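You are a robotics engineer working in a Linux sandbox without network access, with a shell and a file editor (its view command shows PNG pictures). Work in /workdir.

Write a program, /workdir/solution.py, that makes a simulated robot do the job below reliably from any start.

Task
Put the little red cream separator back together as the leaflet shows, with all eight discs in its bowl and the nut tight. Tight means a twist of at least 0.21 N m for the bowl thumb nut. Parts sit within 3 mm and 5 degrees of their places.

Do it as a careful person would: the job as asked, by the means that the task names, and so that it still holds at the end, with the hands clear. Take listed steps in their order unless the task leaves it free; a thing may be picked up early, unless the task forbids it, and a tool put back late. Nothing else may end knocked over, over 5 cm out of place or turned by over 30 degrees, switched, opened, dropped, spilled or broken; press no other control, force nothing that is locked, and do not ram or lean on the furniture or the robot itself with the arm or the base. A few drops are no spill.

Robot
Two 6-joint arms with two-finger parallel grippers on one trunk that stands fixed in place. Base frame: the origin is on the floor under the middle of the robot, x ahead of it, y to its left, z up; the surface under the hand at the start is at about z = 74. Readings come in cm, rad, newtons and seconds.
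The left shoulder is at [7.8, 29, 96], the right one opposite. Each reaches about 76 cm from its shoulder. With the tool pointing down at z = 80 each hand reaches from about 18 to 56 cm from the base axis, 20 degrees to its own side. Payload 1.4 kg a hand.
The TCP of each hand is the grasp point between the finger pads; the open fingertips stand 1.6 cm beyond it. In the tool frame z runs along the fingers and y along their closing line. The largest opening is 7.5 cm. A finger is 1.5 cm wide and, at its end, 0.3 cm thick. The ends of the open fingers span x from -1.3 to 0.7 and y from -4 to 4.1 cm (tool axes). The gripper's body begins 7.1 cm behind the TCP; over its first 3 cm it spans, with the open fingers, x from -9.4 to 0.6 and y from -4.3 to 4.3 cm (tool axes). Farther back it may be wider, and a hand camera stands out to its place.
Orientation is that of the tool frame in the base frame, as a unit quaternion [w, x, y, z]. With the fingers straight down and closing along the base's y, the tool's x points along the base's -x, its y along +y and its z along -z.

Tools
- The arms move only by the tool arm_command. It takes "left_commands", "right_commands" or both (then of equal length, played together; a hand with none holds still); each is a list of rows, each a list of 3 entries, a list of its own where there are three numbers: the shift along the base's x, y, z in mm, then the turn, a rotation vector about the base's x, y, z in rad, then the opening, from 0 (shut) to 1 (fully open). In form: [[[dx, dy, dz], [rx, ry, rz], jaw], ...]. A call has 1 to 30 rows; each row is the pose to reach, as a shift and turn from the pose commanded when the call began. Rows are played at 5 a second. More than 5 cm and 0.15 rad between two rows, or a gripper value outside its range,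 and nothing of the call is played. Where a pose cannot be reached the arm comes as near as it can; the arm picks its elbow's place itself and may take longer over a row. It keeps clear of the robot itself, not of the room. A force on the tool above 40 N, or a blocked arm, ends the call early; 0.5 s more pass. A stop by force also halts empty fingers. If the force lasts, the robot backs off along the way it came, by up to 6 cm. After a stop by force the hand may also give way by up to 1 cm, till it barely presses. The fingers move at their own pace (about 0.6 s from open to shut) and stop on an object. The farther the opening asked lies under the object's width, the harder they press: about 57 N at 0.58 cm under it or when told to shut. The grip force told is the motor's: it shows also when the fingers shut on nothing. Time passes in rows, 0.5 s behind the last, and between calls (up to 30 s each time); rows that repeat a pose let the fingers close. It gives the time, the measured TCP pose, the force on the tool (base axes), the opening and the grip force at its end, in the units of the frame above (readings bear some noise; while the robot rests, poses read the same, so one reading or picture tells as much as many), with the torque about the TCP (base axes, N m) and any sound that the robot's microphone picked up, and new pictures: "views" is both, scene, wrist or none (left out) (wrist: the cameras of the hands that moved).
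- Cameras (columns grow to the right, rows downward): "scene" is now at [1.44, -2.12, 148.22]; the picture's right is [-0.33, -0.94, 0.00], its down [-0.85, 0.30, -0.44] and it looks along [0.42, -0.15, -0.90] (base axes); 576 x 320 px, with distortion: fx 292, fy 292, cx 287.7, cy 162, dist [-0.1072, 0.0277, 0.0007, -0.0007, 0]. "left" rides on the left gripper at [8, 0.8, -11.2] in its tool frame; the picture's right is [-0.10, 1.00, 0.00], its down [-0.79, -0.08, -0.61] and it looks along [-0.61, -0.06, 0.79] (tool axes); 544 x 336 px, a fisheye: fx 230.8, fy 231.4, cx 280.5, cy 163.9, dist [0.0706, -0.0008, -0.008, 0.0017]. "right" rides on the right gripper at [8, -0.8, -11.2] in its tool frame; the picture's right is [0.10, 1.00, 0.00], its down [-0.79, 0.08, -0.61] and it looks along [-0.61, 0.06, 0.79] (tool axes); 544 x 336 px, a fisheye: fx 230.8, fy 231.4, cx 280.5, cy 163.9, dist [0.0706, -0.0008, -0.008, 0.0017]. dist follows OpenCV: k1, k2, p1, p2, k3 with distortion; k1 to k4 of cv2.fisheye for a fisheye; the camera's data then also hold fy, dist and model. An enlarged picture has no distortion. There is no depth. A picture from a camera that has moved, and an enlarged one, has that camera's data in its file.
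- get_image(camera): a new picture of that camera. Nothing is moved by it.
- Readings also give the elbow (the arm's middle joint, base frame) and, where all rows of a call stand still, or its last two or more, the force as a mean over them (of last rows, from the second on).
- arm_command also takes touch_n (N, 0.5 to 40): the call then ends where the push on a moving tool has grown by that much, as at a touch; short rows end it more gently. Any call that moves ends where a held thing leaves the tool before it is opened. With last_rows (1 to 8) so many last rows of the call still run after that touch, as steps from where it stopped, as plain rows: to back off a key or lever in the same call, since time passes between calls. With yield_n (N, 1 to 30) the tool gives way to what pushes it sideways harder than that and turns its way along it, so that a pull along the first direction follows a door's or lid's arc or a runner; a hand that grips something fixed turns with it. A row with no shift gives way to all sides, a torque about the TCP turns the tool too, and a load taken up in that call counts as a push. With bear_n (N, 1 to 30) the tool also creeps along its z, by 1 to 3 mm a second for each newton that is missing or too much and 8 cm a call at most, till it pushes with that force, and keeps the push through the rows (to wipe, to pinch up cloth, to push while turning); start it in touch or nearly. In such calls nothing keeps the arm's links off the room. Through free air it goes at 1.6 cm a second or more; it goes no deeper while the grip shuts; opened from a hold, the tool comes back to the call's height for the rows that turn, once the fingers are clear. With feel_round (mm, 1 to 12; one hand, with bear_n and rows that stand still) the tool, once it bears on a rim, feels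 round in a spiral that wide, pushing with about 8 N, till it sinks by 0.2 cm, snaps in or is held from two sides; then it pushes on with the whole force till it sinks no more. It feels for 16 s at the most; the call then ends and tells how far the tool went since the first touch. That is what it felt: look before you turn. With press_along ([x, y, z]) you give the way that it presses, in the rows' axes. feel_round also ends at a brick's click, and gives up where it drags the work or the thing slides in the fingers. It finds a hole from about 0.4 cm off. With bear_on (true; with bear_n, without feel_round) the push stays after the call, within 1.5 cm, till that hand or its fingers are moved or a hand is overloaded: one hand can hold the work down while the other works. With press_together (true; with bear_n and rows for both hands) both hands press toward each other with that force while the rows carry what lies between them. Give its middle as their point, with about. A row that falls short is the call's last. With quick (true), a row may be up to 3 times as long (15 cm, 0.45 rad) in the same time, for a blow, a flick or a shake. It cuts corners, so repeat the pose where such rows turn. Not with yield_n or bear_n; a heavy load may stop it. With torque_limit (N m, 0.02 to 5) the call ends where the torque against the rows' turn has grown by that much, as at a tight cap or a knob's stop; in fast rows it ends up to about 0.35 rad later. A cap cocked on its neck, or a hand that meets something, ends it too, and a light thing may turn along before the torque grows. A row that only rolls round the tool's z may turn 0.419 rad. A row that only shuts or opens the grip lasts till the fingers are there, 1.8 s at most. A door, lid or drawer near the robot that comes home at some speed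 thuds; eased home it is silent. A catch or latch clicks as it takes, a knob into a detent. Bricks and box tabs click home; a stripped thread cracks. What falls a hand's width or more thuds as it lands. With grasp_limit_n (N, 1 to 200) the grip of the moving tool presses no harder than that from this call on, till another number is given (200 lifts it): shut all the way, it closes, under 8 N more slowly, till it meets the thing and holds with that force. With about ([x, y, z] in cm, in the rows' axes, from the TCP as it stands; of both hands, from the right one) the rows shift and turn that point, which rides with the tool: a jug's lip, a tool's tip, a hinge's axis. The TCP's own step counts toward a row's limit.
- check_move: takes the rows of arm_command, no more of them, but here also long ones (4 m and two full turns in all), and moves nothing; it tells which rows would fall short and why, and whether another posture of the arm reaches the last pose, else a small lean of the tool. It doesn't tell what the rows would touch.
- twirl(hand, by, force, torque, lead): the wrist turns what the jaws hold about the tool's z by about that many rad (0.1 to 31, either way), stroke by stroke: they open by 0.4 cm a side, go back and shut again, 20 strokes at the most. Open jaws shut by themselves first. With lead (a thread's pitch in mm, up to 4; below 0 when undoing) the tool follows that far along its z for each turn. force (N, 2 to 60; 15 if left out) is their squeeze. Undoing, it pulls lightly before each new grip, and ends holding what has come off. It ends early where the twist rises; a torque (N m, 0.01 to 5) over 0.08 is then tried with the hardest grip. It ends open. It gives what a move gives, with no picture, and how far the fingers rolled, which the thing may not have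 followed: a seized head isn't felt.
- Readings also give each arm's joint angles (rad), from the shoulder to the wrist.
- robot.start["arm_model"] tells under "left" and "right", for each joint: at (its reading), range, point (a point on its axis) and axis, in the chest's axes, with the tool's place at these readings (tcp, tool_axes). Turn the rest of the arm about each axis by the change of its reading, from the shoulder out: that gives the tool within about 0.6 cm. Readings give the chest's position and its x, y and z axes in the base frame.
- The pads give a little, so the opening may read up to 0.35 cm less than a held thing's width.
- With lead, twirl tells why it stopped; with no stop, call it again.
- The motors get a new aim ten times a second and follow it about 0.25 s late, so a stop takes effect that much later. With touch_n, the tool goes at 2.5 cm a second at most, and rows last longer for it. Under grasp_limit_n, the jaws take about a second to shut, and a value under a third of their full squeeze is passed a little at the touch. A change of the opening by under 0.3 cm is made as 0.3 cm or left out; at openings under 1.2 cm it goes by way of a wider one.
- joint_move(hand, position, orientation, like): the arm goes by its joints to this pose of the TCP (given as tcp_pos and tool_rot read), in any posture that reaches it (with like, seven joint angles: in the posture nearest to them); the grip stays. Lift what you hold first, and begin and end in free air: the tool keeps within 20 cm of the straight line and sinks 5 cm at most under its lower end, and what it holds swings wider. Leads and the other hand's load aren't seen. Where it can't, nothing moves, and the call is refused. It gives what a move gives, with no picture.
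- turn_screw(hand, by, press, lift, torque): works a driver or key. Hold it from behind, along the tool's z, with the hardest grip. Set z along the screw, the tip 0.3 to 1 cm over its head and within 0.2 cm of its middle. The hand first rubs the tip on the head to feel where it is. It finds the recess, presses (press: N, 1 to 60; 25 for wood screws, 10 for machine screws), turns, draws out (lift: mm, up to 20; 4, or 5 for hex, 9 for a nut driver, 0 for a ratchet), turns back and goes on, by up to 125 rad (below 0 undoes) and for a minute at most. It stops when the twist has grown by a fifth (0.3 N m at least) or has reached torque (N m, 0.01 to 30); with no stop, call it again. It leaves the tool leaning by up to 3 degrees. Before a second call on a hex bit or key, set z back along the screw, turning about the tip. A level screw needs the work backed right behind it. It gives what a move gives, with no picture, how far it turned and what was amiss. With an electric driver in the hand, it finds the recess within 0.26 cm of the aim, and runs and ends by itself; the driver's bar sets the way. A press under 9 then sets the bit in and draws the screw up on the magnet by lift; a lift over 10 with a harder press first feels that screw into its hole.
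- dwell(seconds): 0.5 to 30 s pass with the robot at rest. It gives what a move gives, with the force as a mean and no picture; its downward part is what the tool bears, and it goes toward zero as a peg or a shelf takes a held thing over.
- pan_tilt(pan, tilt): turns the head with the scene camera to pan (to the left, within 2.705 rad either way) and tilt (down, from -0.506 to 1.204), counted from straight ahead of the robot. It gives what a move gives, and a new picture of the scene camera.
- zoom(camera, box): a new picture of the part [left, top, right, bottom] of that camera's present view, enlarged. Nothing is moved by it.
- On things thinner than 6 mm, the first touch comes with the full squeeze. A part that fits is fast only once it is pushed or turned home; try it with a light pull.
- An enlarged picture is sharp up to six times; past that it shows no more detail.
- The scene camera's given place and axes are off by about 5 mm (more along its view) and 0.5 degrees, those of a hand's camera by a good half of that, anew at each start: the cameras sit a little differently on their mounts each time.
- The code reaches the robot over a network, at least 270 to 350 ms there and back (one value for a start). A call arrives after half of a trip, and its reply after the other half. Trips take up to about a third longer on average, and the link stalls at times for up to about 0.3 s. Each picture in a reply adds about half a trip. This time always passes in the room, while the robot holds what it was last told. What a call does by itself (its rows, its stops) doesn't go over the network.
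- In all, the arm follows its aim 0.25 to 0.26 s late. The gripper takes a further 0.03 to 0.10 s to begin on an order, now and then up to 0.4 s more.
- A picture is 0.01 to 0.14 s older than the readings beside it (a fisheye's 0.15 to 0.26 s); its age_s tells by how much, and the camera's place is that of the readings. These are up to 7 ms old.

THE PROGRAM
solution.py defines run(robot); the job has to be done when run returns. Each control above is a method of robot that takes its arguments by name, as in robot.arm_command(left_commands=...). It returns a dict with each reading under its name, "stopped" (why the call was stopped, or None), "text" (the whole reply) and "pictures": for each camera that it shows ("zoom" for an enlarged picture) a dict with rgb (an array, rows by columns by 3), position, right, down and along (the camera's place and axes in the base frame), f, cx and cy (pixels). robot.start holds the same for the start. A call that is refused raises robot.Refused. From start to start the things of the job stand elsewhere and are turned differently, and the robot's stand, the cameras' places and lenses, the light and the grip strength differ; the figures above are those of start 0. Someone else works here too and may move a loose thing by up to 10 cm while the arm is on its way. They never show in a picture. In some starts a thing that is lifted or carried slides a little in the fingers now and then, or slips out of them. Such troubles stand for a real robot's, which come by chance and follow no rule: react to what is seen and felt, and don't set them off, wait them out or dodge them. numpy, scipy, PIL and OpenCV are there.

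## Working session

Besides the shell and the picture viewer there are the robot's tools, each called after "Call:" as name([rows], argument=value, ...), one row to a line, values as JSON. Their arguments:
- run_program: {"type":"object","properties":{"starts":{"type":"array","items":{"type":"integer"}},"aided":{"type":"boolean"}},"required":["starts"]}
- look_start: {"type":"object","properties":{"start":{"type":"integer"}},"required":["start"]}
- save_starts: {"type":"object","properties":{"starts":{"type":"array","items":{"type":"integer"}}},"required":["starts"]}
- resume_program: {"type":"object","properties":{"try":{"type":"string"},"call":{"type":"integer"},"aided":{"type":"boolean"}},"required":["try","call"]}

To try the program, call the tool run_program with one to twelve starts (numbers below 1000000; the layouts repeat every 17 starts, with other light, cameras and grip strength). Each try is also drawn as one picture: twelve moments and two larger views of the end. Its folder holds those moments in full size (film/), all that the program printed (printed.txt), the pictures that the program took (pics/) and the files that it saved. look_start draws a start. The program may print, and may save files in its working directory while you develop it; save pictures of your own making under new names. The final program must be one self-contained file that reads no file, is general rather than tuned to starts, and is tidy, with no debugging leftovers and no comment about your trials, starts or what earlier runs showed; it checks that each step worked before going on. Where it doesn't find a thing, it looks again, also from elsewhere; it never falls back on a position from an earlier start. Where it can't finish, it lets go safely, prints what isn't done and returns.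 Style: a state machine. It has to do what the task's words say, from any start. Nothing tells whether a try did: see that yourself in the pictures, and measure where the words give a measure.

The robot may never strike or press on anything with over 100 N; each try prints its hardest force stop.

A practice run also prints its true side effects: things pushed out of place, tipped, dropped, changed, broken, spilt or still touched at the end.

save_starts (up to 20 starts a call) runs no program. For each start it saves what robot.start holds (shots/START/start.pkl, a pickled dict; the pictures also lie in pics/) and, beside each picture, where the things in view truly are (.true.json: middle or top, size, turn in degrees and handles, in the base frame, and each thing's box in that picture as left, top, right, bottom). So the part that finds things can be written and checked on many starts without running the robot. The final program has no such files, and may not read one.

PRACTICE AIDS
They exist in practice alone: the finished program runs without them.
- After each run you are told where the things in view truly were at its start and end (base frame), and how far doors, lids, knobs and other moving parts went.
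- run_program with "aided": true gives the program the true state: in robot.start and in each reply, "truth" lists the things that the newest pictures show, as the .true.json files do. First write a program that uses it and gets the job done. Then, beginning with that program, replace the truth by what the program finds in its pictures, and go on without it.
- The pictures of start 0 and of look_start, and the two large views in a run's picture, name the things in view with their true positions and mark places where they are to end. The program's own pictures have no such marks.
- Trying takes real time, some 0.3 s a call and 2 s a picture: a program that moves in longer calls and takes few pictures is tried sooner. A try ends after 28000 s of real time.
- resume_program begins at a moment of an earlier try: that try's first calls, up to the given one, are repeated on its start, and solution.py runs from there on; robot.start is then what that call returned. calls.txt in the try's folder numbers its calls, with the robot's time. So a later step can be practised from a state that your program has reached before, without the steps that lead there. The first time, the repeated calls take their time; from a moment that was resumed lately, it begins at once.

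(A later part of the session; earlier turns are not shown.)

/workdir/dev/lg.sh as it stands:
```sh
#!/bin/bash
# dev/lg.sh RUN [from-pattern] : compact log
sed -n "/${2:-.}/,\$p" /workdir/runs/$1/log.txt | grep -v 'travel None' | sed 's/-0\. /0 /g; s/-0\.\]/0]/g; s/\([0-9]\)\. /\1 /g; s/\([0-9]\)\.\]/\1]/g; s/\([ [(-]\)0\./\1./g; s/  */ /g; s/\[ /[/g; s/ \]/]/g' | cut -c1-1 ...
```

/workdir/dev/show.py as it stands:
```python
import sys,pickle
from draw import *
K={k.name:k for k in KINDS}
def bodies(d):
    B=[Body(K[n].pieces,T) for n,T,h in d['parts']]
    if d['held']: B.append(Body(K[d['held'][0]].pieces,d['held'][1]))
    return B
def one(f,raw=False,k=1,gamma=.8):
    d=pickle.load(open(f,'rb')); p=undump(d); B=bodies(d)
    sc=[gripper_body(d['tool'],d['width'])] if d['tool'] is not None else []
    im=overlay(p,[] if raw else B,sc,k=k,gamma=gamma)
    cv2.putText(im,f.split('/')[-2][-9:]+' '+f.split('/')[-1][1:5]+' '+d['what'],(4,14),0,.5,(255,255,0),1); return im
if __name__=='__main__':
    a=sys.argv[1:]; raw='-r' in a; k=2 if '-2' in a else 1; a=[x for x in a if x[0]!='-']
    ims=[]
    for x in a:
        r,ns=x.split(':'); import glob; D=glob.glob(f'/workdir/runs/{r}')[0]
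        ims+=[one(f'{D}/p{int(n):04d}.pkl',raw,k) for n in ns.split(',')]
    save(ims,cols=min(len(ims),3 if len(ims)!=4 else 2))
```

```bash
cd /workdir; cat dev/src/c_parts.py | sed -n 1,330p
```

```text
# ---------------------------------------------------------------- the parts

MAT = 74.9      # height of the mat that the parts lie on


def rod(radius, top, bottom=0.0):
    return Lathe([(0, bottom), (radius, bottom), (radius, top), (0, top)])


def stand_pieces():
    """The stand with its label, which is on the +x side."""
    body = Lathe([(0, 0), (6.78, 0), (6.78, 1.2), (5.6, 2), (5.2, 6), (5.2, 9), (4.6, 9), (4.6, 6), (1.1, 6),
                  (1.1, 6.4), (0.48, 6.4), (0.48, 7.55), (0.3, 7.8), (0, 7.8)], smooth=(3, 4, 7))
    arc = np.linspace(-32.2, 32.2, 13) * DEG
    lower, upper = Lathe.revolve((5.58, 2.81), arc), Lathe.revolve((5.34, 5.22), -arc)
    return solid(body) + solid(Wire([*lower, *upper, lower[0]], 0.25))


def spout_pieces(height):
    """A spout with its tube along +x."""
    body = Lathe([(4.2, 0), (4.5, 0), (4.5, 0.7), (5.2, 0.7), (5.2, height - 0.05), (4.6, height), (4.6, 1.0),
                  (4.3, 1.0), (3.6, height - 1.2), (3.4, height - 1.2)], smooth=(1, 2, 6, 7))
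    tube = Lathe([(0, 0), (0.94, 0), (0.8, 6.1), (0, 6.1)], smooth=(1,))
    return solid(body) + [(tube, pose((5.15, 0, 1.92), turn([0, 96.5 * DEG, 0])))]


def cone_pieces(top):
    return solid(Lathe([(0.75, 0.88), (1.09, 0.88), (2.3, 0), (2.42, 0), (2.42, 0.22), (1.1, 1.2)]
                       + [(1.1, top)] * (top > 1.2) + [(0.75, top)], smooth=(2,)))


PEG = solid(Lathe([(0, 0), (0.9, 0), (0.9, 2.1), (0.6, 2.1), (0.6, 3.0), (0.45, 3.2), (0, 3.2)]))
BARS = [(rod(0.38, 6.95), pose((3.47, side * 1.77, 0.62), turn([0, -90 * DEG, 0]))) for side in (-1, 1)]
SOCKET = solid(rod(1.4, 3.5))
LEAFLET = solid(Block([(-19.5 - back - z / 5, y, z) for back in (0, 8) for y in (-20, 20) for z in (-1, 29)]))

COLOURS = {
    "red": lambda r, g, b: r > 1.7 * np.maximum(g, b),
    "blue": lambda r, g, b: b > 1.35 * r,
    "yellow": lambda r, g, b: (g > 1.55 * b) & (r < 1.6 * g),
    "white": lambda r, g, b: (g > 110) & (r < 1.3 * b) & (b < 1.15 * r),
    "steel": lambda r, g, b: (r < 1.4 * b) & (b < 1.3 * r) & (g > 30),
    "black": lambda r, g, b: np.maximum(r, g) < 75,
}


@dataclass(eq=False)
class Kind:
    name: str
    pieces: list
    colour: str
    rest: float = 0.0       # height over the mat at which its holder bears it
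    holder: list = None
    count: int = 1
    most_lean: float = 180  # at which it is looked for; a part with two like faces never leans over 90 degrees

    @property
    def shape(self):
        return self.pieces[0][0]

    @property
    def tumbles(self):
        """Whether it may come to lie on its side or upside down."""
        return self.most_lean > 30

    @property
    def turns(self):
        """How far a turn about its axis is open to a fit: only a tube or a label shows it."""
        return (3 if len(self.pieces) > 1 else 0.01) * DEG

    def attitudes(self):
        """Poses in which it may lean or lie, with its middle over the origin and its lowest point at height 0."""
        step = np.clip(1.1 / np.hypot(self.shape.radius, self.shape.height / 2), 13 * DEG, 20 * DEG)
        for lean in np.linspace(0, self.most_lean * DEG, round(self.most_lean * DEG / step) + 1):
            body = Body(solid(self.shape), pose(rotation=turn([0, lean, 0])))
            lying = pose(-np.r_[body.middle[:2], body.bottom]) @ body.T
            yield from spin(np.linspace(0, TURN, max(1, round(TURN * np.sin(lean) / step)), endpoint=False)) @ lying


STAND = Kind("stand", stand_pieces(), "red", most_lean=0)
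BASE = Kind("bowl base", solid(Lathe(
    [(0, 0), (1.4, 0), (1.4, 1.8), (3.1, 1.8), (3.1, 2.4), (2.53, 2.4), (2.4, 2.8), (1.1, 2.8), (1.1, 3.7),
     (0.7, 3.7), (0.7, 9.58), (0.55, 9.77), (0, 9.77)])), "steel")
RING = Kind("bowl ring", solid(Lathe([(2.56, 0), (2.94, 0), (2.93, 0.35), (2.57, 0.35)])), "black", 1.0, BARS,
            most_lean=60)
DISC = Kind("cone disc", cone_pieces(1.2), "steel", 1.2, PEG, 8)
DIVIDER = Kind("dividing disc", cone_pieces(2.2), "white", 1.2, PEG)
HOOD = Kind("bowl hood", solid(Lathe(
    [(0.73, 5.2), (2.65, 3.8), (2.65, 0), (2.95, 0), (2.95, 4), (1.6, 5.2), (1.6, 6), (0.73, 6)],
    smooth=(0, 1))), "steel")
NUT = Kind("thumb nut", solid(Lathe([(0.72, 0), (1.45, 0), (1.55, 0.1), (1.55, 1.1), (1.45, 1.2), (0.72, 1.2)])),
           "yellow", most_lean=90)
SKIM_SPOUT = Kind("skim milk spout", spout_pieces(5.2), "blue", most_lean=26)
CREAM_SPOUT = Kind("cream spout", spout_pieces(4.2), "yellow", most_lean=26)
CHAMBER = Kind("float chamber", solid(Lathe(
    [(0, 0), (4.5, 0), (4.5, 0.7), (5.2, 0.7), (5.2, 4.24), (4.57, 4.3), (4.57, 0.9), (3.2, 0.9), (3.2, 2.31),
     (2.97, 2.45), (2.95, 0.9), (0, 0.9)], smooth=(1, 2, 6, 7))), "white", most_lean=26)
FLOAT = Kind("float", solid(Lathe(
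    [(0, 0), (2.4, 0), (2.76, 0.33), (2.76, 1.07), (2.62, 1.22), (0.69, 1.2), (0.69, 2.3), (0.59, 2.48), (0, 2.48)],
    smooth=(1, 3, 6))), "red")
TANK = Kind("tank", solid(Lathe(
    [(0, 0), (4.5, 0), (4.5, 0.7), (5.02, 0.7), (6.87, 3.75), (6.87, 8.4), (7.05, 8.7), (6.59, 8.7), (6.55, 3.9),
     (4.91, 1.1), (1.17, 1.1), (1.17, 3.4), (0.81, 3.4), (0.55, 3.0), (0.55, 1.1), (0, 1.1)],
    smooth=(1, 2, 4, 5, 8, 10, 13, 14))), "steel", most_lean=26)
PLUG = Kind("plug", solid(Lathe(
    [(0, 0), (0.24, 0), (0.5, 0.38), (0.5, 8.29), (1.1, 8.29), (1.1, 9.64), (0.88, 9.8), (0, 9.8)], smooth=(2, 5))),
    "black", 0.0, SOCKET)
KINDS = [STAND, SKIM_SPOUT, CREAM_SPOUT, TANK, CHAMBER, BASE, DIVIDER, DISC, HOOD, RING, FLOAT, PLUG, NUT]


# ---------------------------------------------------------------- the leaflet

@dataclass
class Grip:
    height: float           # of the contact on the part
    depth: float            # of the fingertips under the contact
    width: float            # of what the fingers close on
    opening: float          # while they come and go
    force: float
    wall: float = 0.0       # radius of the wall that is pinched; 0 for a grip across the middle
    tilt: float = 12.0      # how far the tool best leans (degrees)
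    press: float = 0.0      # how far the soft arm is told to press the fingertips on the table


GRIPS = {
    BASE: Grip(7.4, 1.3, 1.4, 3.6, 40),
    RING: Grip(0.17, 0.5, 5.9, 6.9, 18),
    DISC: Grip(0.11, 0.7, 4.84, 6.2, 15),
    DIVIDER: Grip(0.11, 0.7, 4.84, 6.2, 15),
    HOOD: Grip(2.9, 1.3, 5.9, 7.5, 25),
    NUT: Grip(0.75, 0.5, 3.0, 4.3, 25, tilt=0),
    SKIM_SPOUT: Grip(4.2, 0.5, 0.6, 1.45, 40, wall=4.9),
    CREAM_SPOUT: Grip(3.2, 0.5, 0.6, 1.45, 40, wall=4.9),
    CHAMBER: Grip(3.2, 0.5, 0.6, 1.8, 40, wall=4.9),
    FLOAT: Grip(2.0, 0.5, 1.36, 2.8, 15, tilt=20),
    TANK: Grip(7.4, 1.3, 0.47, 2.4, 55, wall=6.82, tilt=35),
    PLUG: Grip(8.95, 1.0, 2.2, 3.8, 30, tilt=35),
}
GIVING_GRIPS = {        # for a hand that holds a fallen part out to the other
    **GRIPS,
    BASE: Grip(2.1, 0.8, 6.2, 7.5, 40),
    FLOAT: Grip(0.7, 0.7, 5.52, 7.0, 15),
    PLUG: Grip(5.0, 0.6, 1.0, 2.8, 30),
}
NUDGE = Grip(0.0, 0.55, 6.2, 7.1, 50)       # round the ring's seat
PINCH = Grip(0.17, 0.45, 0.38, 1.6, 20, wall=2.75)      # for the ring when it leans on something


@dataclass
class Step:
    kind: Kind
    on: Kind                # the part that guides it
    height: float           # of its seat over that part's foot
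    mouth: float            # height over the seat at which it lands if it is out of line
    drop: float = 0.0       # height over the seat at which the fingers let go of it, to slide the rest of the way
    push: float = 0.5       # if they don't: how far the soft arm is told to press on
    bearing: float = None   # direction of a spout's tube, from the stand's front
    play: float = 0.25      # how far it may seem to be over or under its seat
    lean: float = 4.0       # how many degrees it may seem to lean there
    under: float = 0.25     # what seems to lie deeper than this under the seat is the part beneath
    short: float = 0.0      # how far short of the seat it is aimed, as the soft arm gives way outward when it presses


STEPS = [
    Step(BASE, STAND, 6.4, 1.4),
    Step(RING, BASE, 2.4, 0.7, drop=0.1, play=0.14, lean=2.0, under=0.14),
    *[Step(DISC, BASE, 2.9 + 0.388 * k, 6.2 - 0.388 * k, drop=5.25 - 0.388 * k, under=0.12) for k in range(8)],
    Step(DIVIDER, BASE, 6.0, 3.1, drop=2.15, under=0.12),
    Step(HOOD, BASE, 2.8, 3.4),
    Step(NUT, BASE, 9.7, 0.3, push=0.2, play=0.3, under=1.0),
    Step(SKIM_SPOUT, STAND, 8.3, 0.7, bearing=-60 * DEG),
    Step(CREAM_SPOUT, SKIM_SPOUT, 4.5, 0.7, bearing=60 * DEG),
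    Step(CHAMBER, CREAM_SPOUT, 3.5, 0.7),
    Step(FLOAT, CHAMBER, 0.9, 1.4),
    Step(TANK, CHAMBER, 3.6, 0.7, short=0.2),
    Step(PLUG, TANK, 1.1, 2.3),
]
THREAD = 0.9        # how far the nut runs down from the top of the thread
TIGHT = 0.33        # N m; well over what is asked, as the reading is rough
FRICTION = 0.12     # N m; what the joints add to the reading of the twist


# ---------------------------------------------------------------- the gripper, in the tool frame

# The fingers' y counts outward from the pad.
FINGERTIP = np.array([(0.59, 1.18, -2.32), (0.55, 0.75, -1.19), (0.58, 0.27, 1.38), (0.52, 0.2, 1.58), (0.48, 0, 1.51),
                      (-0.51, 0, 1.46), (-1.49, 0, 0.46), (-2.38, 0, -0.58)])
FINGER_ROOT = np.array([(0.8, 0, -5.7), (0.8, 2.6, -5.7), (-9.3, 0, -5.7), (-9.3, 2.0, -5.7)])
PALM = np.array(list(itertools.product((-9.4, 0.8), (-6, 6), (-5.7, -17))))


def pad_contact(depth, tilt):
    """The middle of the level line across the pads that lies this far over their lowest corner."""
    corner, *far_edge = FINGERTIP[4:] + [0, 0, 0.04]
    up, forward = -np.array([np.sin(tilt), 0, np.cos(tilt)]), np.array([-np.cos(tilt), 0, np.sin(tilt)])
    edge = np.array([corner, *far_edge]) - corner
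    return corner + depth * up + forward * (np.interp(depth, edge @ up, edge @ forward) - depth * np.tan(tilt)) / 2


def both_fingers(points, opening):
    return [(points + [0, opening / 2, 0]) * [1, side, 1] for side in (-1, 1)]


def gripper_body(tool, opening, palm=True):
    corners = both_fingers(np.vstack([FINGERTIP, FINGER_ROOT]), opening) + [PALM] * palm
    return Body([(Block(points, 0.08), np.eye(4)) for points in corners], tool)


def finger_points(opening):
    """Points along the edges of the fingers."""
    tips = [(0.5, 0, 1.55), (0.5, 0.3, 1.55), (-0.5, 0, 1.5), (-0.5, 0.3, 1.5)]
    shares = np.array([0, 0.12, 0.25, 0.4, 0.55, 0.7, 0.85, 1])[:, None, None]
    return np.concatenate(both_fingers((tips + shares * (FINGER_ROOT - tips)).reshape(-1, 3), opening))


def hand_balls(camera):
    """Centres and radii of balls that fill the gripper's body and its camera."""
    palm = [(x, y, -7.8, 1.5) for x in np.linspace(-8.2, -0.4, 4) for y in np.linspace(-4.8, 4.8, 5)]
    motor = [(-4.4, 0, z, 3.4) for z in (-11, -14, -17)]
    housing = camera[:3, 3] - 1.3 * camera[:3, 2]
    strut = [(*point, 0.8) for point in np.linspace((0, 0, -13), housing, 4)[:-1]]
    return np.array(palm + motor + strut + [(*housing, 2.0)])
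```

```bash
cd /workdir; python3 dev/t70.py 'bowl hood' 'bowl base' 'float r' 'float l' 'plug' 'thumb' | cut -c1-170
```

```text
bowl hood 66 lat pct [0.11 0.22 0.24 0.29] dz pct [-0.22 -0.04  0.46  0.69  0.74  0.88]
   029_start43 220 -0.5 lat 0.29 dz 0.69 F -2 -1 7 verify .74 .00 [.14 .07 .11] [.6 -1.1 0] T[.42 1.4
   036_start95 226 -0.5 lat 0.29 dz 0.56 F -1 -1 5 verify .74 1 [-.13 -.04 .04] [0 .9 0]
   032_start75 248 -0.5 lat 0.24 dz 0.57 F 2 0 6 verify .89 .00 [-.05 -.11 .05] [-.6 .2 0]
   036_start94 222 -0.5 lat 0.24 dz 0.50 F -1 0 4 verify .72 1 [.12 -.01 .02] [0 -.1 0]
   029_start45 249 -0.5 lat 0.22 dz 0.61 F 4 -4 2 verify .81 .00 [-.06 .05 .01] [.2 .2 0] T[.29 -.36
   029_start47 214 -0.5 lat 0.22 dz 0.57 F -7 6 0 verify .75 .00 [-.02 .07 .04] [1.9 .3 0] T[-.17 .2
   032_start74 221 -0.5 lat 0.22 dz 0.47 F 0 0 5 verify .78 .00 [.13 .01 .07] [.2 -.6 0]
   036_start86 219 -0.5 lat 0.21 dz 0.50 F 1 -1 2 verify .73 1 [-.08 .05 -.06] [.8 .9 0]
   036_start100 244 -0.5 lat 0.21 dz 0.57 F 1 0 3 verify .75 1 [.02 -.02 .07] [.1 .5 0]
   032_start84 303 2.3 lat 0.16 dz 0.53 F 0 1 1 verify .83 .00 [-.04 -.06 .02] [0 .3 0]
   029_start35 237 2.3 lat 0.15 dz 0.38 F 4 -4 0 verify .86 .00 [-.08 .04 .03] [.2 .2 0] T[0 -.15 -
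   032_start70 227 2.3 lat 0.15 dz 0.38 F 0 0 0 verify .75 .00 [.08 -.06 .07] [-.4 -.4 0]
   032_start76 226 2.3 lat 0.13 dz 0.47 F 1 -4 1 verify .71 .00 [-.09 .11 .05] [.6 .8 0]
   029_start38 228 2.3 lat 0.10 dz 0.46 F 5 -4 0 verify .82 .00 [-.03 .1 .04] [.2 0 0] T[.3 -.24 -.
   029_start47 213 2.3 lat 0.07 dz 0.38 F 2 -1 0 verify .75 .00 [-.02 .07 .04] [1.9 .3 0] T[-.17 .2
   029_start50 253 2.3 lat 0.07 dz 0.73 F 0 0 0 setback does not go onto its seat
   029_start50 256 2.3 lat 0.06 dz 0.52 F 2 1 0 verify .77 .00 [-.07 -.14 .04] [-.9 .6 0] T[.99 .5
   036_start88 317 2.3 lat 0.05 dz 0.72 F -1 1 -1 setback does not go onto its seat
bowl base 72 lat pct [0.06 0.12 0.13 0.14] dz pct [-0.2  -0.09  0.42  0.53  0.56  0.67]
   029_start50 34 0.3 lat 0.13 dz 0.51 F 0 0 -1 verify .52 .00 [.01 -.04 .05] [-.2 0 0] T[.93 .52 
   032_start79 27 0.3 lat 0.12 dz 0.58 F 0 0 -1 verify .65 .00 [-.02 -.06 .03] [-.2 -.1 0]
float r 62 lat pct [0.07 0.21 0.26 0.28] dz pct [-0.11  0.02  0.39  0.51  0.51  0.54]
   036_start92 496 -0.5 lat 0.28 dz 0.46 F 1 1 5 verify .59 1 [.06 .02 .1] [-.4 1.2 0]
   032_start84 635 -0.5 lat 0.27 dz 0.51 F 4 2 3 verify .73 .00 [.06 .09 .08] [-.3 1.1 0]
   032_start82 577 -0.5 lat 0.26 dz 0.52 F 3 1 4 verify .54 .00 [.03 -.03 .14] [.9 1.3 0]
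   029_start50 558 -0.5 lat 0.26 dz 0.47 F 3 2 2 verify .65 .00 [.09 .07 .08] [-.5 1.2 0]
   029_start35 524 -0.5 lat 0.25 dz 0.44 F 3 2 2 verify .65 .00 [.04 .13 .06] [-.5 1 0] | setback is not where it was
   036_start89 463 -0.5 lat 0.24 dz 0.48 F 4 2 4 verify .47 1 [.03 .08 .05] [.6 -.2 0]
   036_start101 573 -0.5 lat 0.22 dz 0.46 F -1 -1 3 verify .69 1 [-.02 .15 .04] [-.3 .9 0]
   036_start86 582 0.3 lat 0.09 dz 0.46 F 2 2 1 verify .59 1 [.04 .12 .06] [-.4 1.1 0]
   036_start100 453 0.3 lat 0.06 dz 0.20 F 1 0 0 verify .55 1 [-.04 .22 -.07] [-.8 .1 0] | setback is not where it was
   036_start100 454 -0.5 lat 0.05 dz 0.47 F 2 0 4 verify .55 1 [-.04 .22 -.07] [-.8 .1 0] | setback is not where it was
   029_start35 523 0.3 lat 0.05 dz 0.11 F 0 0 -1 verify .65 .00 [.04 .13 .06] [-.5 1 0] | setback is not where it wasTraceback (most recent call last):
  File "/workdir/dev/t70.py", line 19, in <module>
    print(k,len(R),'lat pct',np.percentile(lat,[50,90,97,99]).round(2),'dz pct',np.percentile(dz,[1,10,50,90,97,99]).round(2))
                             ~~~~~~~~~~~~~^^^^^^^^^^^^^^^^^^^
    return _quantile_unchecked(
        a, q, axis, out, overwrite_input, method, keepdims, weights)
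    return _ureduce(a,
                    func=_quantile_ureduce_func,
    ...<5 lines>...
                    overwrite_input=overwrite_input,
                    method=method)
    r = func(a, **kwargs)
    result = _quantile(arr,
                       quantiles=q,
    ...<2 lines>...
                       out=out,
                       weights=wgt)
    slices_having_nans = np.isnan(arr[-1, ...])
                                  ~~~^^^^^^^^^
IndexError: index -1 is out of bounds for axis 0 with size 0
```

```bash
cd /workdir; for s in 85 86 89 90 92 94 95 97 99 100 101; do echo "#### $s"; dev/lg.sh 036_start$s | grep -B3 -A1 -E 'setback|BLOCKED|ROUTE' | cut -c1-170 | head -60; done
```

```text
#### 85
 [232 552s] descend [-.04 .08 -.15] [-.1 -.1 .2] F[0 -1 4] g0
 [232 552s] at grip [-.04 .08 -.15] [-.1 -.1 .2]
 [233 555s] closed .00 F[2 1 0] g12
 [235 559s] setback can't be gripped
-> inspect
--
 [419 1066s] tower fit(.78/111 [0 0 .03] [-.2 .1 .1])
 [419 1066s] verify .65 1 [.01 .05 -.04] [.2 -.3 0]
== step 16 float right cost 3.2 tilt 15 at [52.49 -10.95 74.9] lean 0
 ROUTE gap -.2 (ends 2.9 .4)
 [421 1074s] approach fit(.57/144 [.02 .09 -.07] [0 .1 0])
--
 [423 1078s] at grip [-.06 0 -.1] [-.1 .1 -.1]
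 [424 1080s] closed 1.27 F[-3 0 1] g13
 [425 1082s] lifted 1.27 F[-8 -3 -1] g14
 ROUTE gap -.2 (ends .3 2.3)
 [427 1088s] tower fit(.66/344 [.08 -.02 .08] [0 -.1 0])
#### 86
 [244 583s] calibrate right True 2
 [246 590s] hover fit(.56/120 [.13 .69 -.35] [0 1 -.1]) fit(.24/148 [.01 .02 -.12] [-.1 -.4 .1])
 [248 594s] hover fit(.33/64 [.01 -.04 -.23] [0 0 -.2]) fit(.22/108 [.02 0 .2] [.2 -.2 .3])
 [248 594s] setback can't be tightened, for the bowl is not seen
-> brace
--
 [485] STOP stopped in row 6 (left hand): the torque grew by the amount asked; the commanded pose is now the measured one
 [485 1242s] twist 2.76 -.11 -.23 -.01 [-.15 -.27 .05] [.1 -.5 13.2] F[-9 8 -3] g54
== step 13 skim milk spout right cost 8.8 tilt 30 at [37.31 -16.76 74.9] lean 0
 BLOCKED Blocked() travel lead [0 0 0] [0 0 0]right hand out of reach, approached as far as the arm can: row 25 (row 25: joint 4 at its end (1 is at the shoulder); short 
-> back_off
 [494 1268s] setback can't be reached
== step 13 skim milk spout right cost 10.8 tilt 30 at [37.31 -16.76 74.9] lean 0
 [497 1275s] approach fit(.13/484 [-1.42 -.47 .5] [-1.2 -7.2 -2.7])
 [497 1275s] setback is not where it was
-> look_around
--
 [507 1304s] at grip [-.07 -.05 .02] [.1 .2 0]
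 [508 1306s] closed .56 F[2 0 2] g33
 [509 1308s] lifted .56 F[-1 0 -2] g33
 BLOCKED Blocked() travel lead [0 0 0] [0 0 0]right hand out of reach, approached as far as the arm can: row 22 (row 22: joint 4 at its end (1 is at the shoulder); short 
-> back_off
 [510 1314s] setback can't be reached
 [513 1321s] tower fit(.64/360 [.13 -.14 .16] [-.1 0 .4]) fit(.00/0 [0 0 0] [0 0 0])
#### 89
 [204 480s] room [1.31 1.9] [.83 .73]
 [206 485s] aim .18 .52 [.06 .04 -.27] [.3 -.1 0]
 [207 487s] descend 2.15 [.25 -.26 2.98] [-1 -.8 0] F[7 -6 3] g12
 [207 487s] setback does not go onto its seat
 [209 489s] tower fit(.68/238 [.02 .03 -.02] [.1 0 0]) fit(.82/128 [0 .02 .01] [-.1 .1 0]) fit(.56/124 [-.01 .01 -.02] [-.1 0 0])
#### 90
 [199 457s] room [1.97 2.01] [.68 .57]
 [200 460s] aim .07 .74 [.03 .05 -.11] [.3 .4 0]
 [201 461s] descend 2.53 [.01 -.08 3.08] [-.3 -.4 0] F[3 -3 1] g14
 [201 461s] setback does not go onto its seat
 [203 463s] tower fit(.68/232 [.03 .01 0] [.2 0 0]) fit(.77/130 [0 .02 .01] [-.1 0 0]) fit(.66/114 [-.02 .03 0] [-.1 0 0])
--
 [221 504s] room [1.44 1.88] [.72 .61]
 [224 512s] aim .16 1.23 [-.01 .09 -.3] [.3 .2 0]
 [225 514s] descend 2.15 [.34 -.42 2.97] [-1.1 -1 0] F[2 -2 3] g13
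 [225 514s] setback does not go onto its seat
 [227 516s] tower fit(.68/255 [.03 .01 0] [.1 0 0]) fit(.79/120 [0 .02 .01] [-.1 0 0]) fit(.62/124 [-.02 .02 .01] [0 0 0])
#### 92
 [476 1143s] tower fit(.63/281 [-.04 0 -.08] [.1 .1 0])
 [476 1143s] measure fit(.58/54 [1.34 .48 -.89] [3.1 -9.6 1.8]) [-.36 -.19 .54] [-28.6 74.7 .9]
 [476 1143s] room [.16 .16] [-.58 -.41]
 [476 1143s] setback sits badly in the fingers
-> put_back
#### 94
 [111 250s] room [1.84 1.84] [.73 .67]
 [111 250s] aim .05 .90 [.01 .05 .27] [-.6 -.6 0]
 [112 252s] descend 4.09 [.26 -.07 4.97] [.2 -1.1 0] F[1 -1 4] g16
 [112 252s] setback does not go onto its seat
 [114 254s] tower fit(.73/346 [-.05 .1 .03] [.1 .1 0]) fit(.70/135 [-.01 .02 -.01] [0 -.1 0]) fit(.77/115 [-.04 0 .03] [0 0 0])
--
 [235 524s] room [1.23 1.82] [.61 .57]
 [235 524s] aim .05 .68 [.04 .02 -.16] [-.6 .4 0]
 [236 526s] descend -.20 [.2 -.05 .08] [-.1 -.3 0] F[1 -1 0] g23
 [236 526s] setback does not go onto its seat
 [238 528s] tower fit(.72/314 [-.01 .02 -.01] [0 -.2 0]) fit(.75/77 [-.02 -.04 -.01] [-.1 0 0]) fit(.74/186 [-.09 -.05 .02] [0 0 0])
#### 95
#### 97
 [49 100s] verify .70 1 [-.06 .06 .16] [-2.3 -2 0]
 [51 103s] tower fit(.65/276 [.01 .1 -.07] [.2 .2 0]) fit(.64/311 [.01 .03 .04] [-.1 0 0])
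 [51 103s] verify .57 1 [-.09 .1 .15] [-2.9 -3.4 0]
 [51 103s] setback does not sit right
-> nudge
--
 [413 1002s] lifted .49 F[1 0 -2] g44
 [414] STOP stopped in row 6 (right hand): the held thing left the tool; the commanded pose is now the measured one
-> recover
 [417 1011s] setback keeps slipping out of the fingers
-> look_around
#### 99
#### 100
 [457 1133s] verify .55 1 [-.04 .22 -.07] [-.8 .1 0]
== step 17 tank right cost .0 tilt 35 at [50.39 -58.63 74.91] lean 0
 [459 1141s] approach fit(.06/289 [1.42 .08 .45] [2.2 14.4 0])
 [459 1141s] setback is not where it was
-> look_around
#### 101
 [68 178s] room [1.97 1.97] [1.11 1.05]
 [68 178s] aim .02 .29 [0 -.02 -.13] [.1 .3 0]
 [69 180s] descend 5.25 [.08 .1 5.96] [.2 -.8 0] F[-3 -2 1] g12
 [69 180s] setback does not go onto its seat
 [71 182s] tower fit(.74/287 [-.01 .02 -.02] [-.2 .1 0]) fit(.71/240 [-.03 -.02 .02] [.1 -.1 0]) fit(.73/161 [-.01 0 0] [0 -.1 0])
--
 [586 1491s] measure fit(.18/244 [-.1 -.03 .01] [-3 8.3 -.1]) [-1.2 -.42 .12] [-3 8.3 -.1]
 [588 1494s] tower fit(.45/271 [-.01 .07 .04] [.1 0 0]) fit(.13/58 [-.06 -.03 -.01] [.1 -.1 0])
 [588 1494s] measure fit(.17/244 [-.09 -.03 -.03] [-2.9 8.5 -.1]) [-1.21 -.41 .1] [-2.9 8.5 -.1]
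 [588 1494s] setback is not held fit for its seat
-> put_back
--
 [610 1543s] room [5.85 7.12] [.73 .66]
 [613 1553s] aim .14 .91 [.4 .07 -.06] [-.2 0 0]
 [614 1555s] descend -.50 [.07 .07 .73] [1.1 -1.4 0] F[3 2 4] g55
 [614 1555s] setback does not go onto its seat
 [616 1558s] tower fit(.66/196 [.07 -.18 .04] [0 0 -.1]) fit(.30/23 [-.04 0 -.03] [0 -.2 0])
```

```bash
cd /workdir; grep -n -A14 'BLOCKED' runs/036_start86/log.txt | cut -c1-600 | head -50; cd dev; python3 show.py 036_start86:246,248,497 2>&1 | tail -3
```

```text
347:   BLOCKED Blocked() travel lead [0. 0. 0.] [ 0. -0. -0.]right hand out of reach, approached as far as the arm can: row 25 (row 25: joint 4 at its end (1 is at the shoulder); short by 0.4 cm and 0.035 rad)
348--> back_off
349-  [494 1268s] setback can't be reached
350-== step 13 skim milk spout right cost 10.8 tilt 30 at [ 37.31 -16.76  74.9 ] lean 0
351-  [497 1275s] approach fit(0.13/484 [-1.42 -0.47  0.5 ] [-1.2 -7.2 -2.7])
352-  [497 1275s] setback is not where it was
353--> look_around
354-  [500 1285s] around True [ 37.14 -16.69  77.5 ] 0.07
355-== step 13 skim milk spout right cost 13.7 tilt 30 at [ 37.14 -16.69  74.9 ] lean 0
356-  [503 1295s] approach fit(0.67/541 [ 0.27 -0.07  0.62] [-0.6  0.5 -0.6])
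357-  [507 1304s] descend [-0.07 -0.05  0.02] [ 0.1  0.2 -0. ] F[-1.  1.  0.] g0
358-  [507 1304s] at grip [-0.07 -0.05  0.02] [ 0.1  0.2 -0. ]
359-  [508 1306s] closed 0.56 F[2. 0. 2.] g33
360-  [509 1308s] lifted 0.56 F[-1.  0. -2.] g33
361:   BLOCKED Blocked() travel lead [ 0. -0.  0.] [ 0. -0. -0.]right hand out of reach, approached as far as the arm can: row 22 (row 22: joint 4 at its end (1 is at the shoulder); short by 0.3 cm and 0.07 rad)
362--> back_off
363-  [510 1314s] setback can't be reached
364-  [513 1321s] tower fit(0.64/360 [ 0.13 -0.14  0.16] [-0.1 -0.   0.4]) fit(0.00/0 [0. 0. 0.] [0. 0. 0.])
365-  [513 1321s] measure fit(0.61/392 [-0.07  0.    0.05] [-0.1 -0.5  0.5]) [-0.07  0.01  0.06] [-0.1 -0.5  0.5]
366-  [513 1321s] room [1.24 1.68] [0.54 0.49]
367-  [515 1326s] tower fit(0.61/293 [ 0.13 -0.09  0.15] [0.1 0.1 0. ]) fit(0.47/109 [ 0.09 -0.05 -0.14] [ 0.2  0.1 -0. ])
368-  [515 1326s] measure fit(0.64/319 [-0.02 -0.02 -0.02] [0.3 0.6 0.5]) [-0.11  0.01 -0.02] [0.3 0.6 0.5]
369-  [515 1326s] room [1.19 1.65] [0.55 0.5 ]
370-  [517 1332s] aim 0.29 0.67 [-0.15 -0.02  0.01] [ 0.1 -0.   0.1]
371-  [518 1334s] descend -0.50 [ 0.02 -0.01 -0.  ] [ 0.  -0.2 -0.1] F[3. 1. 4.] g34
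372-  [521 1340s] tower fit(0.69/37 [ 0.08  0.06 -0.01] [ 0.1 -0.1  0. ]) fit(0.70/123 [0.14 0.06 0.11] [-0.2  0.6 -0. ])
373-  [521 1340s] verify 0.76 1 [0.01 0.02 0.  ] [-0.2  0.4 -0. ]
374-== step 14 cream spout right cost 1.9 tilt 30 at [ 49.35 -16.61  74.9 ] lean 0
375-  [523 1345s] approach fit(0.74/539 [0.3  0.26 0.02] [-0.2  0.3  0.2])
```

View /workdir/dev/out/a.png

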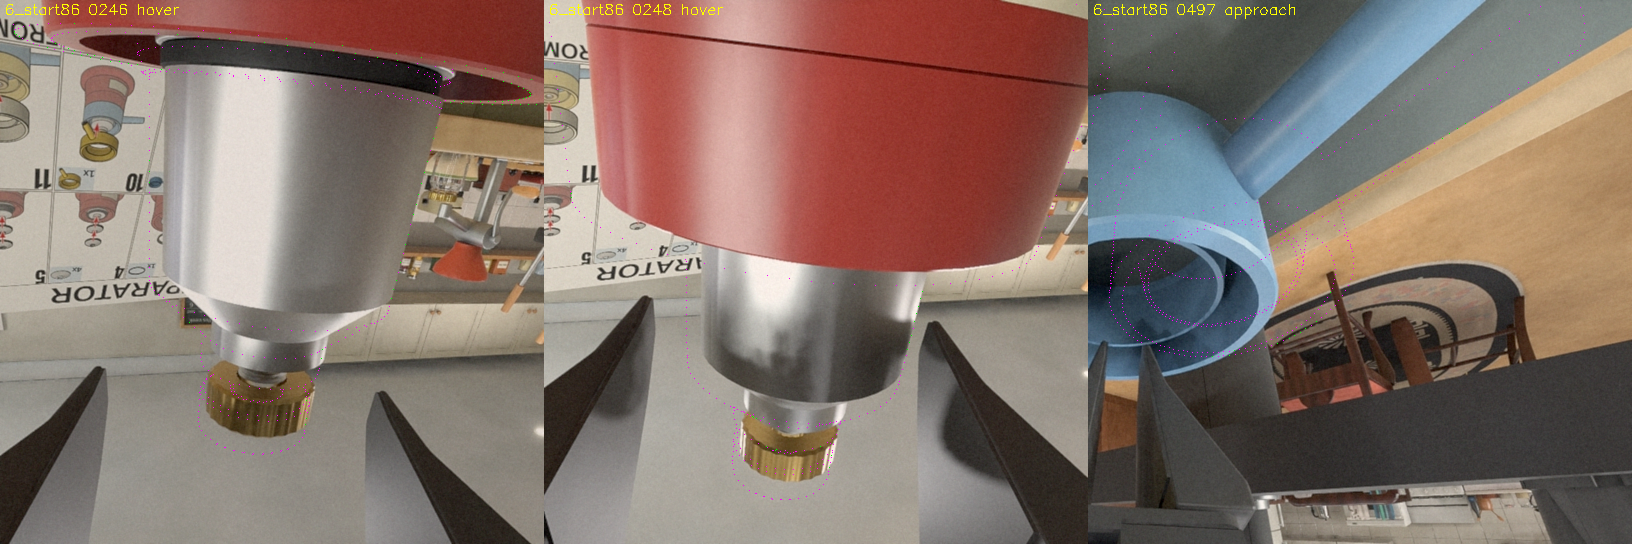

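```bash
cd /workdir; cat dev/src/d_arm.py
```

```text
# ---------------------------------------------------------------- the arms

JOINTS = [0, 1, 3, 4, 5, 6]
LEAST_BEND = 0.17       # of the elbow
FULL_OPENING = 7.5
GREATEST_LEAD = np.array([1.5, 1.5, 3.0, 0.06, 0.06, 0.06])
FAST, BRISK, SLOW = 4.0, 1.5, 0.5       # cm per row


class Slipped(Exception):
    """What the hand held has left it."""


class Blocked(Exception):
    """An arm has not got to where it was sent."""


def tool_axes(heading, tilt):
    """Fingers down and closing level; they lean forward by tilt toward the heading."""
    angles = np.stack(np.broadcast_arrays(heading, -np.asarray(tilt)), -1)
    return Rotation.from_euler("ZY", angles).as_matrix() * [-1, 1, -1]


def in_short_steps(poses):
    """All but the first of the poses, with more between those that are too far apart for one row."""
    steps = []
    for a, b in zip(poses, poses[1:]):
        twist = twist_to(a, b)
        count = 1 + int(max(np.linalg.norm(twist[:3]) / 4.8, np.linalg.norm(twist[3:]) / 0.145))
        steps += [motion(twist * (k + 1) / count, a[:3, 3]) @ a for k in range(count)]
    return steps


class Kinematics:
    """A turret, three parallel pitch joints, a side joint and a roll joint."""

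    def __init__(self, model, chest):
        self.rest = np.array(model["at"])[JOINTS]
        self.limits = np.array(model["range"])[JOINTS]
        self.points = np.array(model["point"])[JOINTS] + chest
        self.axes = unit(np.array(model["axis"])[JOINTS])
        self.tool = pose(np.array(model["tcp"]) + chest, orthonormal(model["tool_axes"]))
        turret, shoulder, elbow, pitch, side, roll = self.points
        wrist = roll + self.axes[5] * ((side - roll) @ self.axes[5])
        self.wrist = apply(inverse(self.tool), wrist)
        self.links = np.linalg.norm([elbow - shoulder, pitch - elbow, wrist - pitch], axis=1)
        self.offset = np.linalg.norm((shoulder - turret)[:2])
        self.zero, natural = self.angles(self.tool[None])[:2]
        self.signs = np.sign((natural[0] * self.axes).sum(1))

    def angles(self, T):
        """Geometric joint angles of the tool poses, their axes, and how far the elbow is stretched."""
        wrist = T[:, :3, :3] @ self.wrist + T[:, :3, 3]
        fingers = T[:, :3, 2]
        out = unit((wrist - self.points[0]) * [1, 1, 0])
        across = np.cross(UP, out)
        pitch = np.arctan2((fingers * out).sum(1), fingers[:, 2]) % (2 * np.pi)
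        link = np.sin(pitch)[:, None] * out + np.cos(pitch)[:, None] * UP
        hinge = np.cross(link, across)
        side = np.arcsin(np.clip((fingers * across).sum(1), -1, 1))
        roll = np.arctan2(-(T[:, :3, 1] * hinge).sum(1), (T[:, :3, 0] * hinge).sum(1))
        joint = wrist - self.links[2] * link
        r, z = ((joint - self.points[0]) * out).sum(1) - self.offset, joint[:, 2] - self.points[1, 2]
        upper, fore = self.links[:2]
        bend = np.arccos(np.clip((r * r + z * z - upper ** 2 - fore ** 2) / (2 * upper * fore), -1, np.cos(LEAST_BEND)))
        lift = np.arctan2(r, z) - np.arctan2(fore * np.sin(bend), upper + fore * np.cos(bend))
        angles = np.stack([np.arctan2(out[:, 1], out[:, 0]), lift, bend, pitch - lift - bend, side, roll], 1)
        axes = np.stack([np.broadcast_to(UP, out.shape), across, across, across, hinge, fingers], 1)
        return angles, axes, upper + fore - np.hypot(r, z)

    def solve(self, T):
        """Joint angles for an array of tool poses, and their least margin to a limit (rad)."""
        angles, _, slack = self.angles(T)
        q = self.rest + self.signs * (angles - self.zero)
        q[:, 5] = wrap(q[:, 5])
        margin = np.minimum(q - self.limits[:, 0], self.limits[:, 1] - q).min(1)
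        return q, np.minimum(margin, slack / 6 - 0.05)

    def clipped(self, q):
        return np.clip(q, *(self.limits + [0.015, -0.015]).T)

    def within_reach(self, T):
        """The tool poses, drawn back where the arm can't take them."""
        q, margin = self.solve(T)
        return np.where(margin[:, None, None] > 0.015, T, self.forward(self.clipped(q))[0])

    def forward(self, q):
        """Tool poses, joint axes and joint points for an array of joint angles."""
        D = np.tile(np.eye(4), (len(q), 1, 1))
        axes, points = [], []
        for axis, point, angle in zip(self.axes, self.points, (q - self.rest).T):
            axes.append(D[:, :3, :3] @ axis)
            points.append(D[:, :3, :3] @ point + D[:, :3, 3])
            R = turn(np.outer(angle, axis))
            D = D @ pose(point - R @ point, R)
        return D @ self.tool, np.stack(axes, 1), np.stack(points, 1)


class Calibration:
    """The difference between an arm's readings and its true pose.

    The state holds, six numbers each: joint offsets, sag under weight, gear errors, backlash,
    the error of the arm's mount, and a local error that fades as the arm moves on.
    """
    LOCAL = np.r_[[0.08] * 3, [0.2 * DEG] * 3]

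    def __init__(self, kinematics, belief):
        self.kinematics, self.belief = kinematics, belief
        sigma = np.r_[np.array([1.2, 1.5, 1.5, 2, 2, 2.5]) * DEG, np.array([0, 1, 1.2, 1.5, 1, 1]) * DEG,
                      [0.8 * DEG] * 6, [0.07 * DEG] * 6, [0.6] * 3, [1.0 * DEG] * 3, self.LOCAL]
        self.state = np.zeros(36)
        self.state[18:24] = -np.array([0.12, 0.04, 0.04, 0.04, 0, 0]) * DEG
        belief.renew(self, np.diag(sigma ** 2 + 1e-12))

    def correct(self, step):
        self.state += step

    def factors(self, q, direction):
        """What each group of joint errors is multiplied by, and the derivative of the tool's twist by the joints."""
        tool, axes, points = self.kinematics.forward(q)
        tcp = tool[:, None, :3, 3]
        masses = [(points[:, 1:3].mean(1), 1.2, 2), (points[:, 2:4].mean(1), 1.0, 3),
                  (points[:, 4], 0.5, 4), ((points[:, 5] + tcp[:, 0]) / 2, 1.0, 6)]
        load = sum(mass * (np.cross(UP, centre[:, None] - points) * axes).sum(2) * (np.arange(6) < carriers)
                   for centre, mass, carriers in masses) / 40
        factors = np.stack(np.broadcast_arrays(1.0, load, q - [0, 0.5, 1.5, 0.7, 1.57, 0], direction), 1)
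        return factors, np.concatenate([np.cross(axes, tcp - points), axes], 2).transpose(0, 2, 1)

    def true_poses(self, q, direction):
        bent = q + (self.factors(q, direction)[0] * self.state[:24].reshape(4, 6)).sum(1)
        poses = motion(self.state[24:30], self.kinematics.points[0]) @ self.kinematics.forward(bent)[0]
        return motion(self.state[30:], poses[:, :3, 3]) @ poses

    def rates(self, q, direction):
        """Derivative of the tool's twist by the state."""
        (factors,), (jacobian,) = self.factors(q[None], direction)
        lever = self.kinematics.forward(q[None])[0][0, :3, 3] - self.kinematics.points[0]
        return np.hstack([jacobian * factor for factor in factors] + [carried(lever), np.eye(6)])

    def travel(self, distance):
        keep = np.r_[np.ones(30), np.full(6, np.exp(-distance / 15))]
        self.state *= keep
        self.belief.renew(self, np.diag((1 - keep ** 2) * np.r_[np.zeros(30), self.LOCAL ** 2]), {self: np.diag(keep)})


class Arm:
    """Moves one arm through true poses and keeps track of what it was told and where it is."""

    def __init__(self, robot, side, belief):
        self.robot, self.side = robot, side
        self.kinematics = Kinematics(robot.start["arm_model"][side], np.array(robot.start["chest position"]))
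        self.calibration = Calibration(self.kinematics, belief)
        self.turret = self.kinematics.points[0]
        self.direction = np.zeros(6)
        self.q = None
        self.take_readings(robot.start)
        self.commanded, self.lead = self.read.copy(), np.zeros(6)
        self.jaw = 1.0
        self.lens = robot.start["pictures"][side]
        self.mount = self.told_mount = inverse(self.read) @ camera_pose(self.lens)
        self.calibrated = False

    def take_readings(self, reply):
        w, x, y, z = reply[self.side + "_tool_rot"]
        self.take_pose(pose(reply[self.side + "_tcp_pos"], Rotation.from_quat([x, y, z, w]).as_matrix()))
        self.reply, self.width, self.torque = reply, reply[self.side + "_width"], reply[self.side + "_wrist_torque"]

    def take_pose(self, read):
        q = self.kinematics.solve(read[None])[0][0]
        if self.q is not None:
            self.direction = np.clip(self.direction + (q - self.q) / 0.003, -1, 1)
            change = twist_to(self.read, read)
            self.calibration.travel(np.linalg.norm(change[:3]) + 15 * np.linalg.norm(change[3:]))
        self.read, self.q = read, q

    @property
    def tool(self):
        """The true pose of the tool, as far as it is known."""
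        return self.calibration.true_poses(self.q[None], self.direction)[0]

    @property
    def camera(self):
        return self.tool @ self.mount

    def balls(self, tools):
        """Centres, for each of the tool poses, and radii of balls that fill the hand and the wrist."""
        balls = hand_balls(self.mount)
        joints = self.kinematics.forward(self.kinematics.solve(tools)[0])[2]
        links = np.stack([joints[:, 4], joints[:, 3], (2 * joints[:, 3] + joints[:, 2]) / 3], 1)
        return np.concatenate([apply_all(tools, balls[:, :3]), links], 1), np.r_[balls[:, 3] + 0.3, [5.0] * 3]

    def camera_rates(self, pivot):
        rates = carried(pivot - self.tool[:3, 3]) @ self.calibration.rates(self.q, self.direction)
        return {self.calibration: rates}

    def look(self, points):
        """An enlarged picture of the hand camera that holds the points."""
        whole = Picture({**self.lens, "rgb": self.lens["rgb"][:8, :8]})
        whole.T = self.camera
        height, width = self.lens["rgb"].shape[:2]
        pixels = whole.project(points).clip(0, [width, height])
        half = np.clip(np.ptp(pixels, axis=0).max() / 2 + 12, 100, height / 2 - 1)
        return self.enlarged(np.clip((pixels.min(0) + pixels.max(0)) / 2, half, [width - half, height - half]), half)

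    def enlarged(self, middle, half):
        box = np.r_[np.subtract(middle, half), np.add(middle, half)].tolist()
        return self.still_picture(lambda: self.robot.zoom(camera=self.side, box=box)["pictures"]["zoom"])

    def look_round(self):
        return self.still_picture(lambda: self.robot.get_image(camera=self.side)["pictures"][self.side])

    def still_picture(self, take):
        """Takes a picture, and takes it again while the arm still swings."""
        for _ in range(5):
            data = take()
            drift = twist_to(self.read @ self.told_mount, camera_pose(data))
            if np.linalg.norm(drift[:3]) < 0.15 and np.linalg.norm(drift[3:]) < 0.45 * DEG:
                break
            self.take_readings(self.robot.dwell(seconds=0.5))
        self.take_pose(camera_pose(data) @ inverse(self.told_mount))
        picture = Picture(data)
        picture.T, picture.source = self.camera, self
        return picture

    def find_fingers(self):
        """Learns where the camera sits on the gripper from the fingertips.  Returns whether they were found."""
        tips = both_fingers(FINGERTIP, self.width)
        picture = self.look(apply(self.tool, np.concatenate(tips)))
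        picture.T = self.told_mount
        fingers = Body([(Wire(tip, 0.08), np.eye(4)) for tip in tips], np.eye(4))
        fit = match(picture, [fingers], [], np.zeros(3), spread(0.3, 0.2 * DEG), tries=5)
        if fit.support > 0.55:
            self.mount = inverse(motion(fit.twist, np.zeros(3))) @ self.told_mount
        return fit.support > 0.55

    def joints_for(self, goals, before=None):
        """The joint readings at which the tool truly has these poses, and their margins to the limits."""
        q, margin = self.kinematics.solve(goals)
        for _ in range(3):
            direction = 0.0 if before is None else np.clip(self.direction + (q - before) / 0.003, -1, 1)
            read = self.kinematics.forward(q)[0] @ inverse(self.calibration.true_poses(q, direction)) @ goals
            q, margin = self.kinematics.solve(read)
        return q, margin

    def leg(self, start, goal, straight):
        """Joint angles along a straight line or along the joints' own arcs."""
        end = self.kinematics.clipped(self.joints_for(goal[None], start)[0][0])
        first, last = self.kinematics.forward(np.array([start, end]))[0]
        twist = twist_to(first, last)
        count = 2 + int(np.linalg.norm(twist[:3]) + 20 * np.abs(end - start).max())
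        shares = np.arange(1, count + 1)[:, None] / count
        if not straight:
            return start + shares * (end - start)
        line = np.array([motion(twist * share, first[:3, 3]) @ first for share in shares])
        return self.kinematics.clipped(self.kinematics.solve(line)[0])

    def trajectory(self, legs):
        """Joint angles, one set a row, along legs of (goal, straight, cm per row), with rounded corners."""
        path, pace = [self.q], []
        for goal, straight, speed in legs:
            q = self.leg(path[-1], goal, straight)
            path.extend(q)
            pace.extend([speed] * len(q))
        path = np.array(path)
        poses = self.kinematics.forward(path)[0]
        shifts = np.linalg.norm(np.diff(poses[:, :3, 3], axis=0), axis=1)
        turns = np.linalg.norm(rotation_vector(poses[1:, :3, :3] @ poses[:-1, :3, :3].transpose(0, 2, 1)), axis=1)
        lengths = np.max([shifts, 30 * turns, 33 * np.abs(np.diff(path[:, :4], axis=0)).max(1)], 0) + 1e-6
        time = np.r_[0, np.cumsum(lengths / pace)]
        count = int(np.ceil(time[-1]))
        window = np.hanning(2 + int(np.clip(1.5 * min(max(pace), lengths.sum()) + 1, 1, 6)))[1:-1]
        moments = np.arange(2 - len(window), count + len(window)) * time[-1] / count
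        return np.stack([np.convolve(np.interp(moments, time, column), window / window.sum(), "valid")
                         for column in path.T], 1)

    def play(self, poses, opening=None, **options):
        """Sends commanded poses.  Returns why the arm stopped early, or None."""
        if opening is not None:
            self.jaw = float(np.clip(opening / FULL_OPENING, 0, 1))
        poses = in_short_steps([self.commanded] + poses)
        for first in range(0, len(poses), 30):
            line = [self.commanded] + poses[first:first + 30]
            rows = [[(10 * twist[:3]).tolist(), twist[3:].tolist(), self.jaw]
                    for T in line[1:] for twist in [twist_to(self.commanded, T)]]
            self.take_readings(self.robot.arm_command(**{self.side + "_commands": rows}, **options))
            stopped = self.reply["stopped"] or ("out of reach" if "out of reach" in self.reply["text"] else None)
            if stopped:
                self.commanded = self.nearest_on(line) if "row's line" in stopped else self.read.copy()
                if "left the tool" in stopped:
                    raise Slipped
                return stopped
            self.commanded = line[-1]
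        return None

    def nearest_on(self, poses):
        """The pose along a line of poses that is nearest to the reading."""
        line = [motion(twist_to(a, b) * share, a[:3, 3]) @ a for a, b in zip(poses, poses[1:])
                for share in np.linspace(0, 1, 6)]
        return min(line, key=lambda T: np.linalg.norm(twist_to(T, self.read) * [1, 1, 1, 10, 10, 10]))

    def move(self, legs, opening=None, free=True, **options):
        """Follows the legs.  The commands lead by as much as the tool last trailed them in free air."""
        poses = self.kinematics.forward(self.trajectory(legs))[0]
        stopped = self.play(list(self.kinematics.within_reach(motion(self.lead, poses[:, :3, 3]) @ poses)),
                            opening, **options)
        if free and not stopped:
            self.take_lead()
        return stopped

    def take_lead(self):
        self.lead = np.clip(twist_to(self.read, self.commanded), -GREATEST_LEAD, GREATEST_LEAD)

    def settle(self, goal, tolerance, tries=3):
        """Corrects the pose by the readings until it is within the tolerance (level, upright).

        Each correction is a hop, so that the joints' friction always acts as it does on the way down.
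        """
        free_lead = self.lead
        for remaining in range(tries, -1, -1):
            self.take_lead()
            if np.any(sizes(self.lead - free_lead) > (0.9, 1.4, 3 * DEG)):
                self.lead = free_lead
                raise Blocked
            if not remaining or np.all(sizes(twist_to(self.tool, goal)) < (*tolerance, 1 * DEG)):
                return
            self.move([(raised(goal, 1.7), True, 0.7), (goal, True, 0.7)], free=False)

    def set_opening(self, opening, rows=1, **options):
        return self.play([self.commanded] * rows, opening, **options)

    def parked(self):
        """A pose at the robot's side, out of the scene camera's view of the table."""
        heading = (40 if self.side == "left" else -78) * DEG
        return pose(self.turret * [1, 1, 0] + [26 * np.cos(heading), 26 * np.sin(heading), 104],
                    tool_axes(heading, 22 * DEG))


class Head:
    """The scene camera."""

    def __init__(self, robot, belief):
        self.robot, self.belief = robot, belief
        self.view = self.camera = None

    def correct(self, step):
        self.camera = motion(step, self.camera[:3, 3]) @ self.camera

    def camera_rates(self, pivot):
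        return {self: carried(pivot - self.camera[:3, 3])}

    def aim(self, pan, tilt):
        self.view = Picture(self.robot.pan_tilt(pan=pan, tilt=tilt)["pictures"]["scene"])
        self.view.source, self.camera = self, self.view.T
        self.belief.renew(self, spread([0.5, 0.5, 0.8], 0.5 * DEG, self.camera[:3, :3]))
        return self.view

    def look(self, point, width):
        """An enlarged picture that spans this width at the point.  The head turns if it has to."""
        self.view.T = self.camera
        if not self.view.shows(self.view.project(point), 25):
            way = point - self.camera[:3, 3]
            self.aim(0.7 * np.arctan2(way[1], way[0]), 1.0)
        span = self.view.focal[0] * width / np.linalg.norm(point - self.camera[:3, 3])
        half = self.view.size * span / self.view.size[0] / 2
        middle = np.clip(self.view.project(point), half, self.view.size - half)
        reply = self.robot.zoom(camera="scene", box=np.r_[middle - half, middle + half].tolist())
        picture = Picture(reply["pictures"]["zoom"])
        picture.T, picture.source = self.camera, self
        return picture
```

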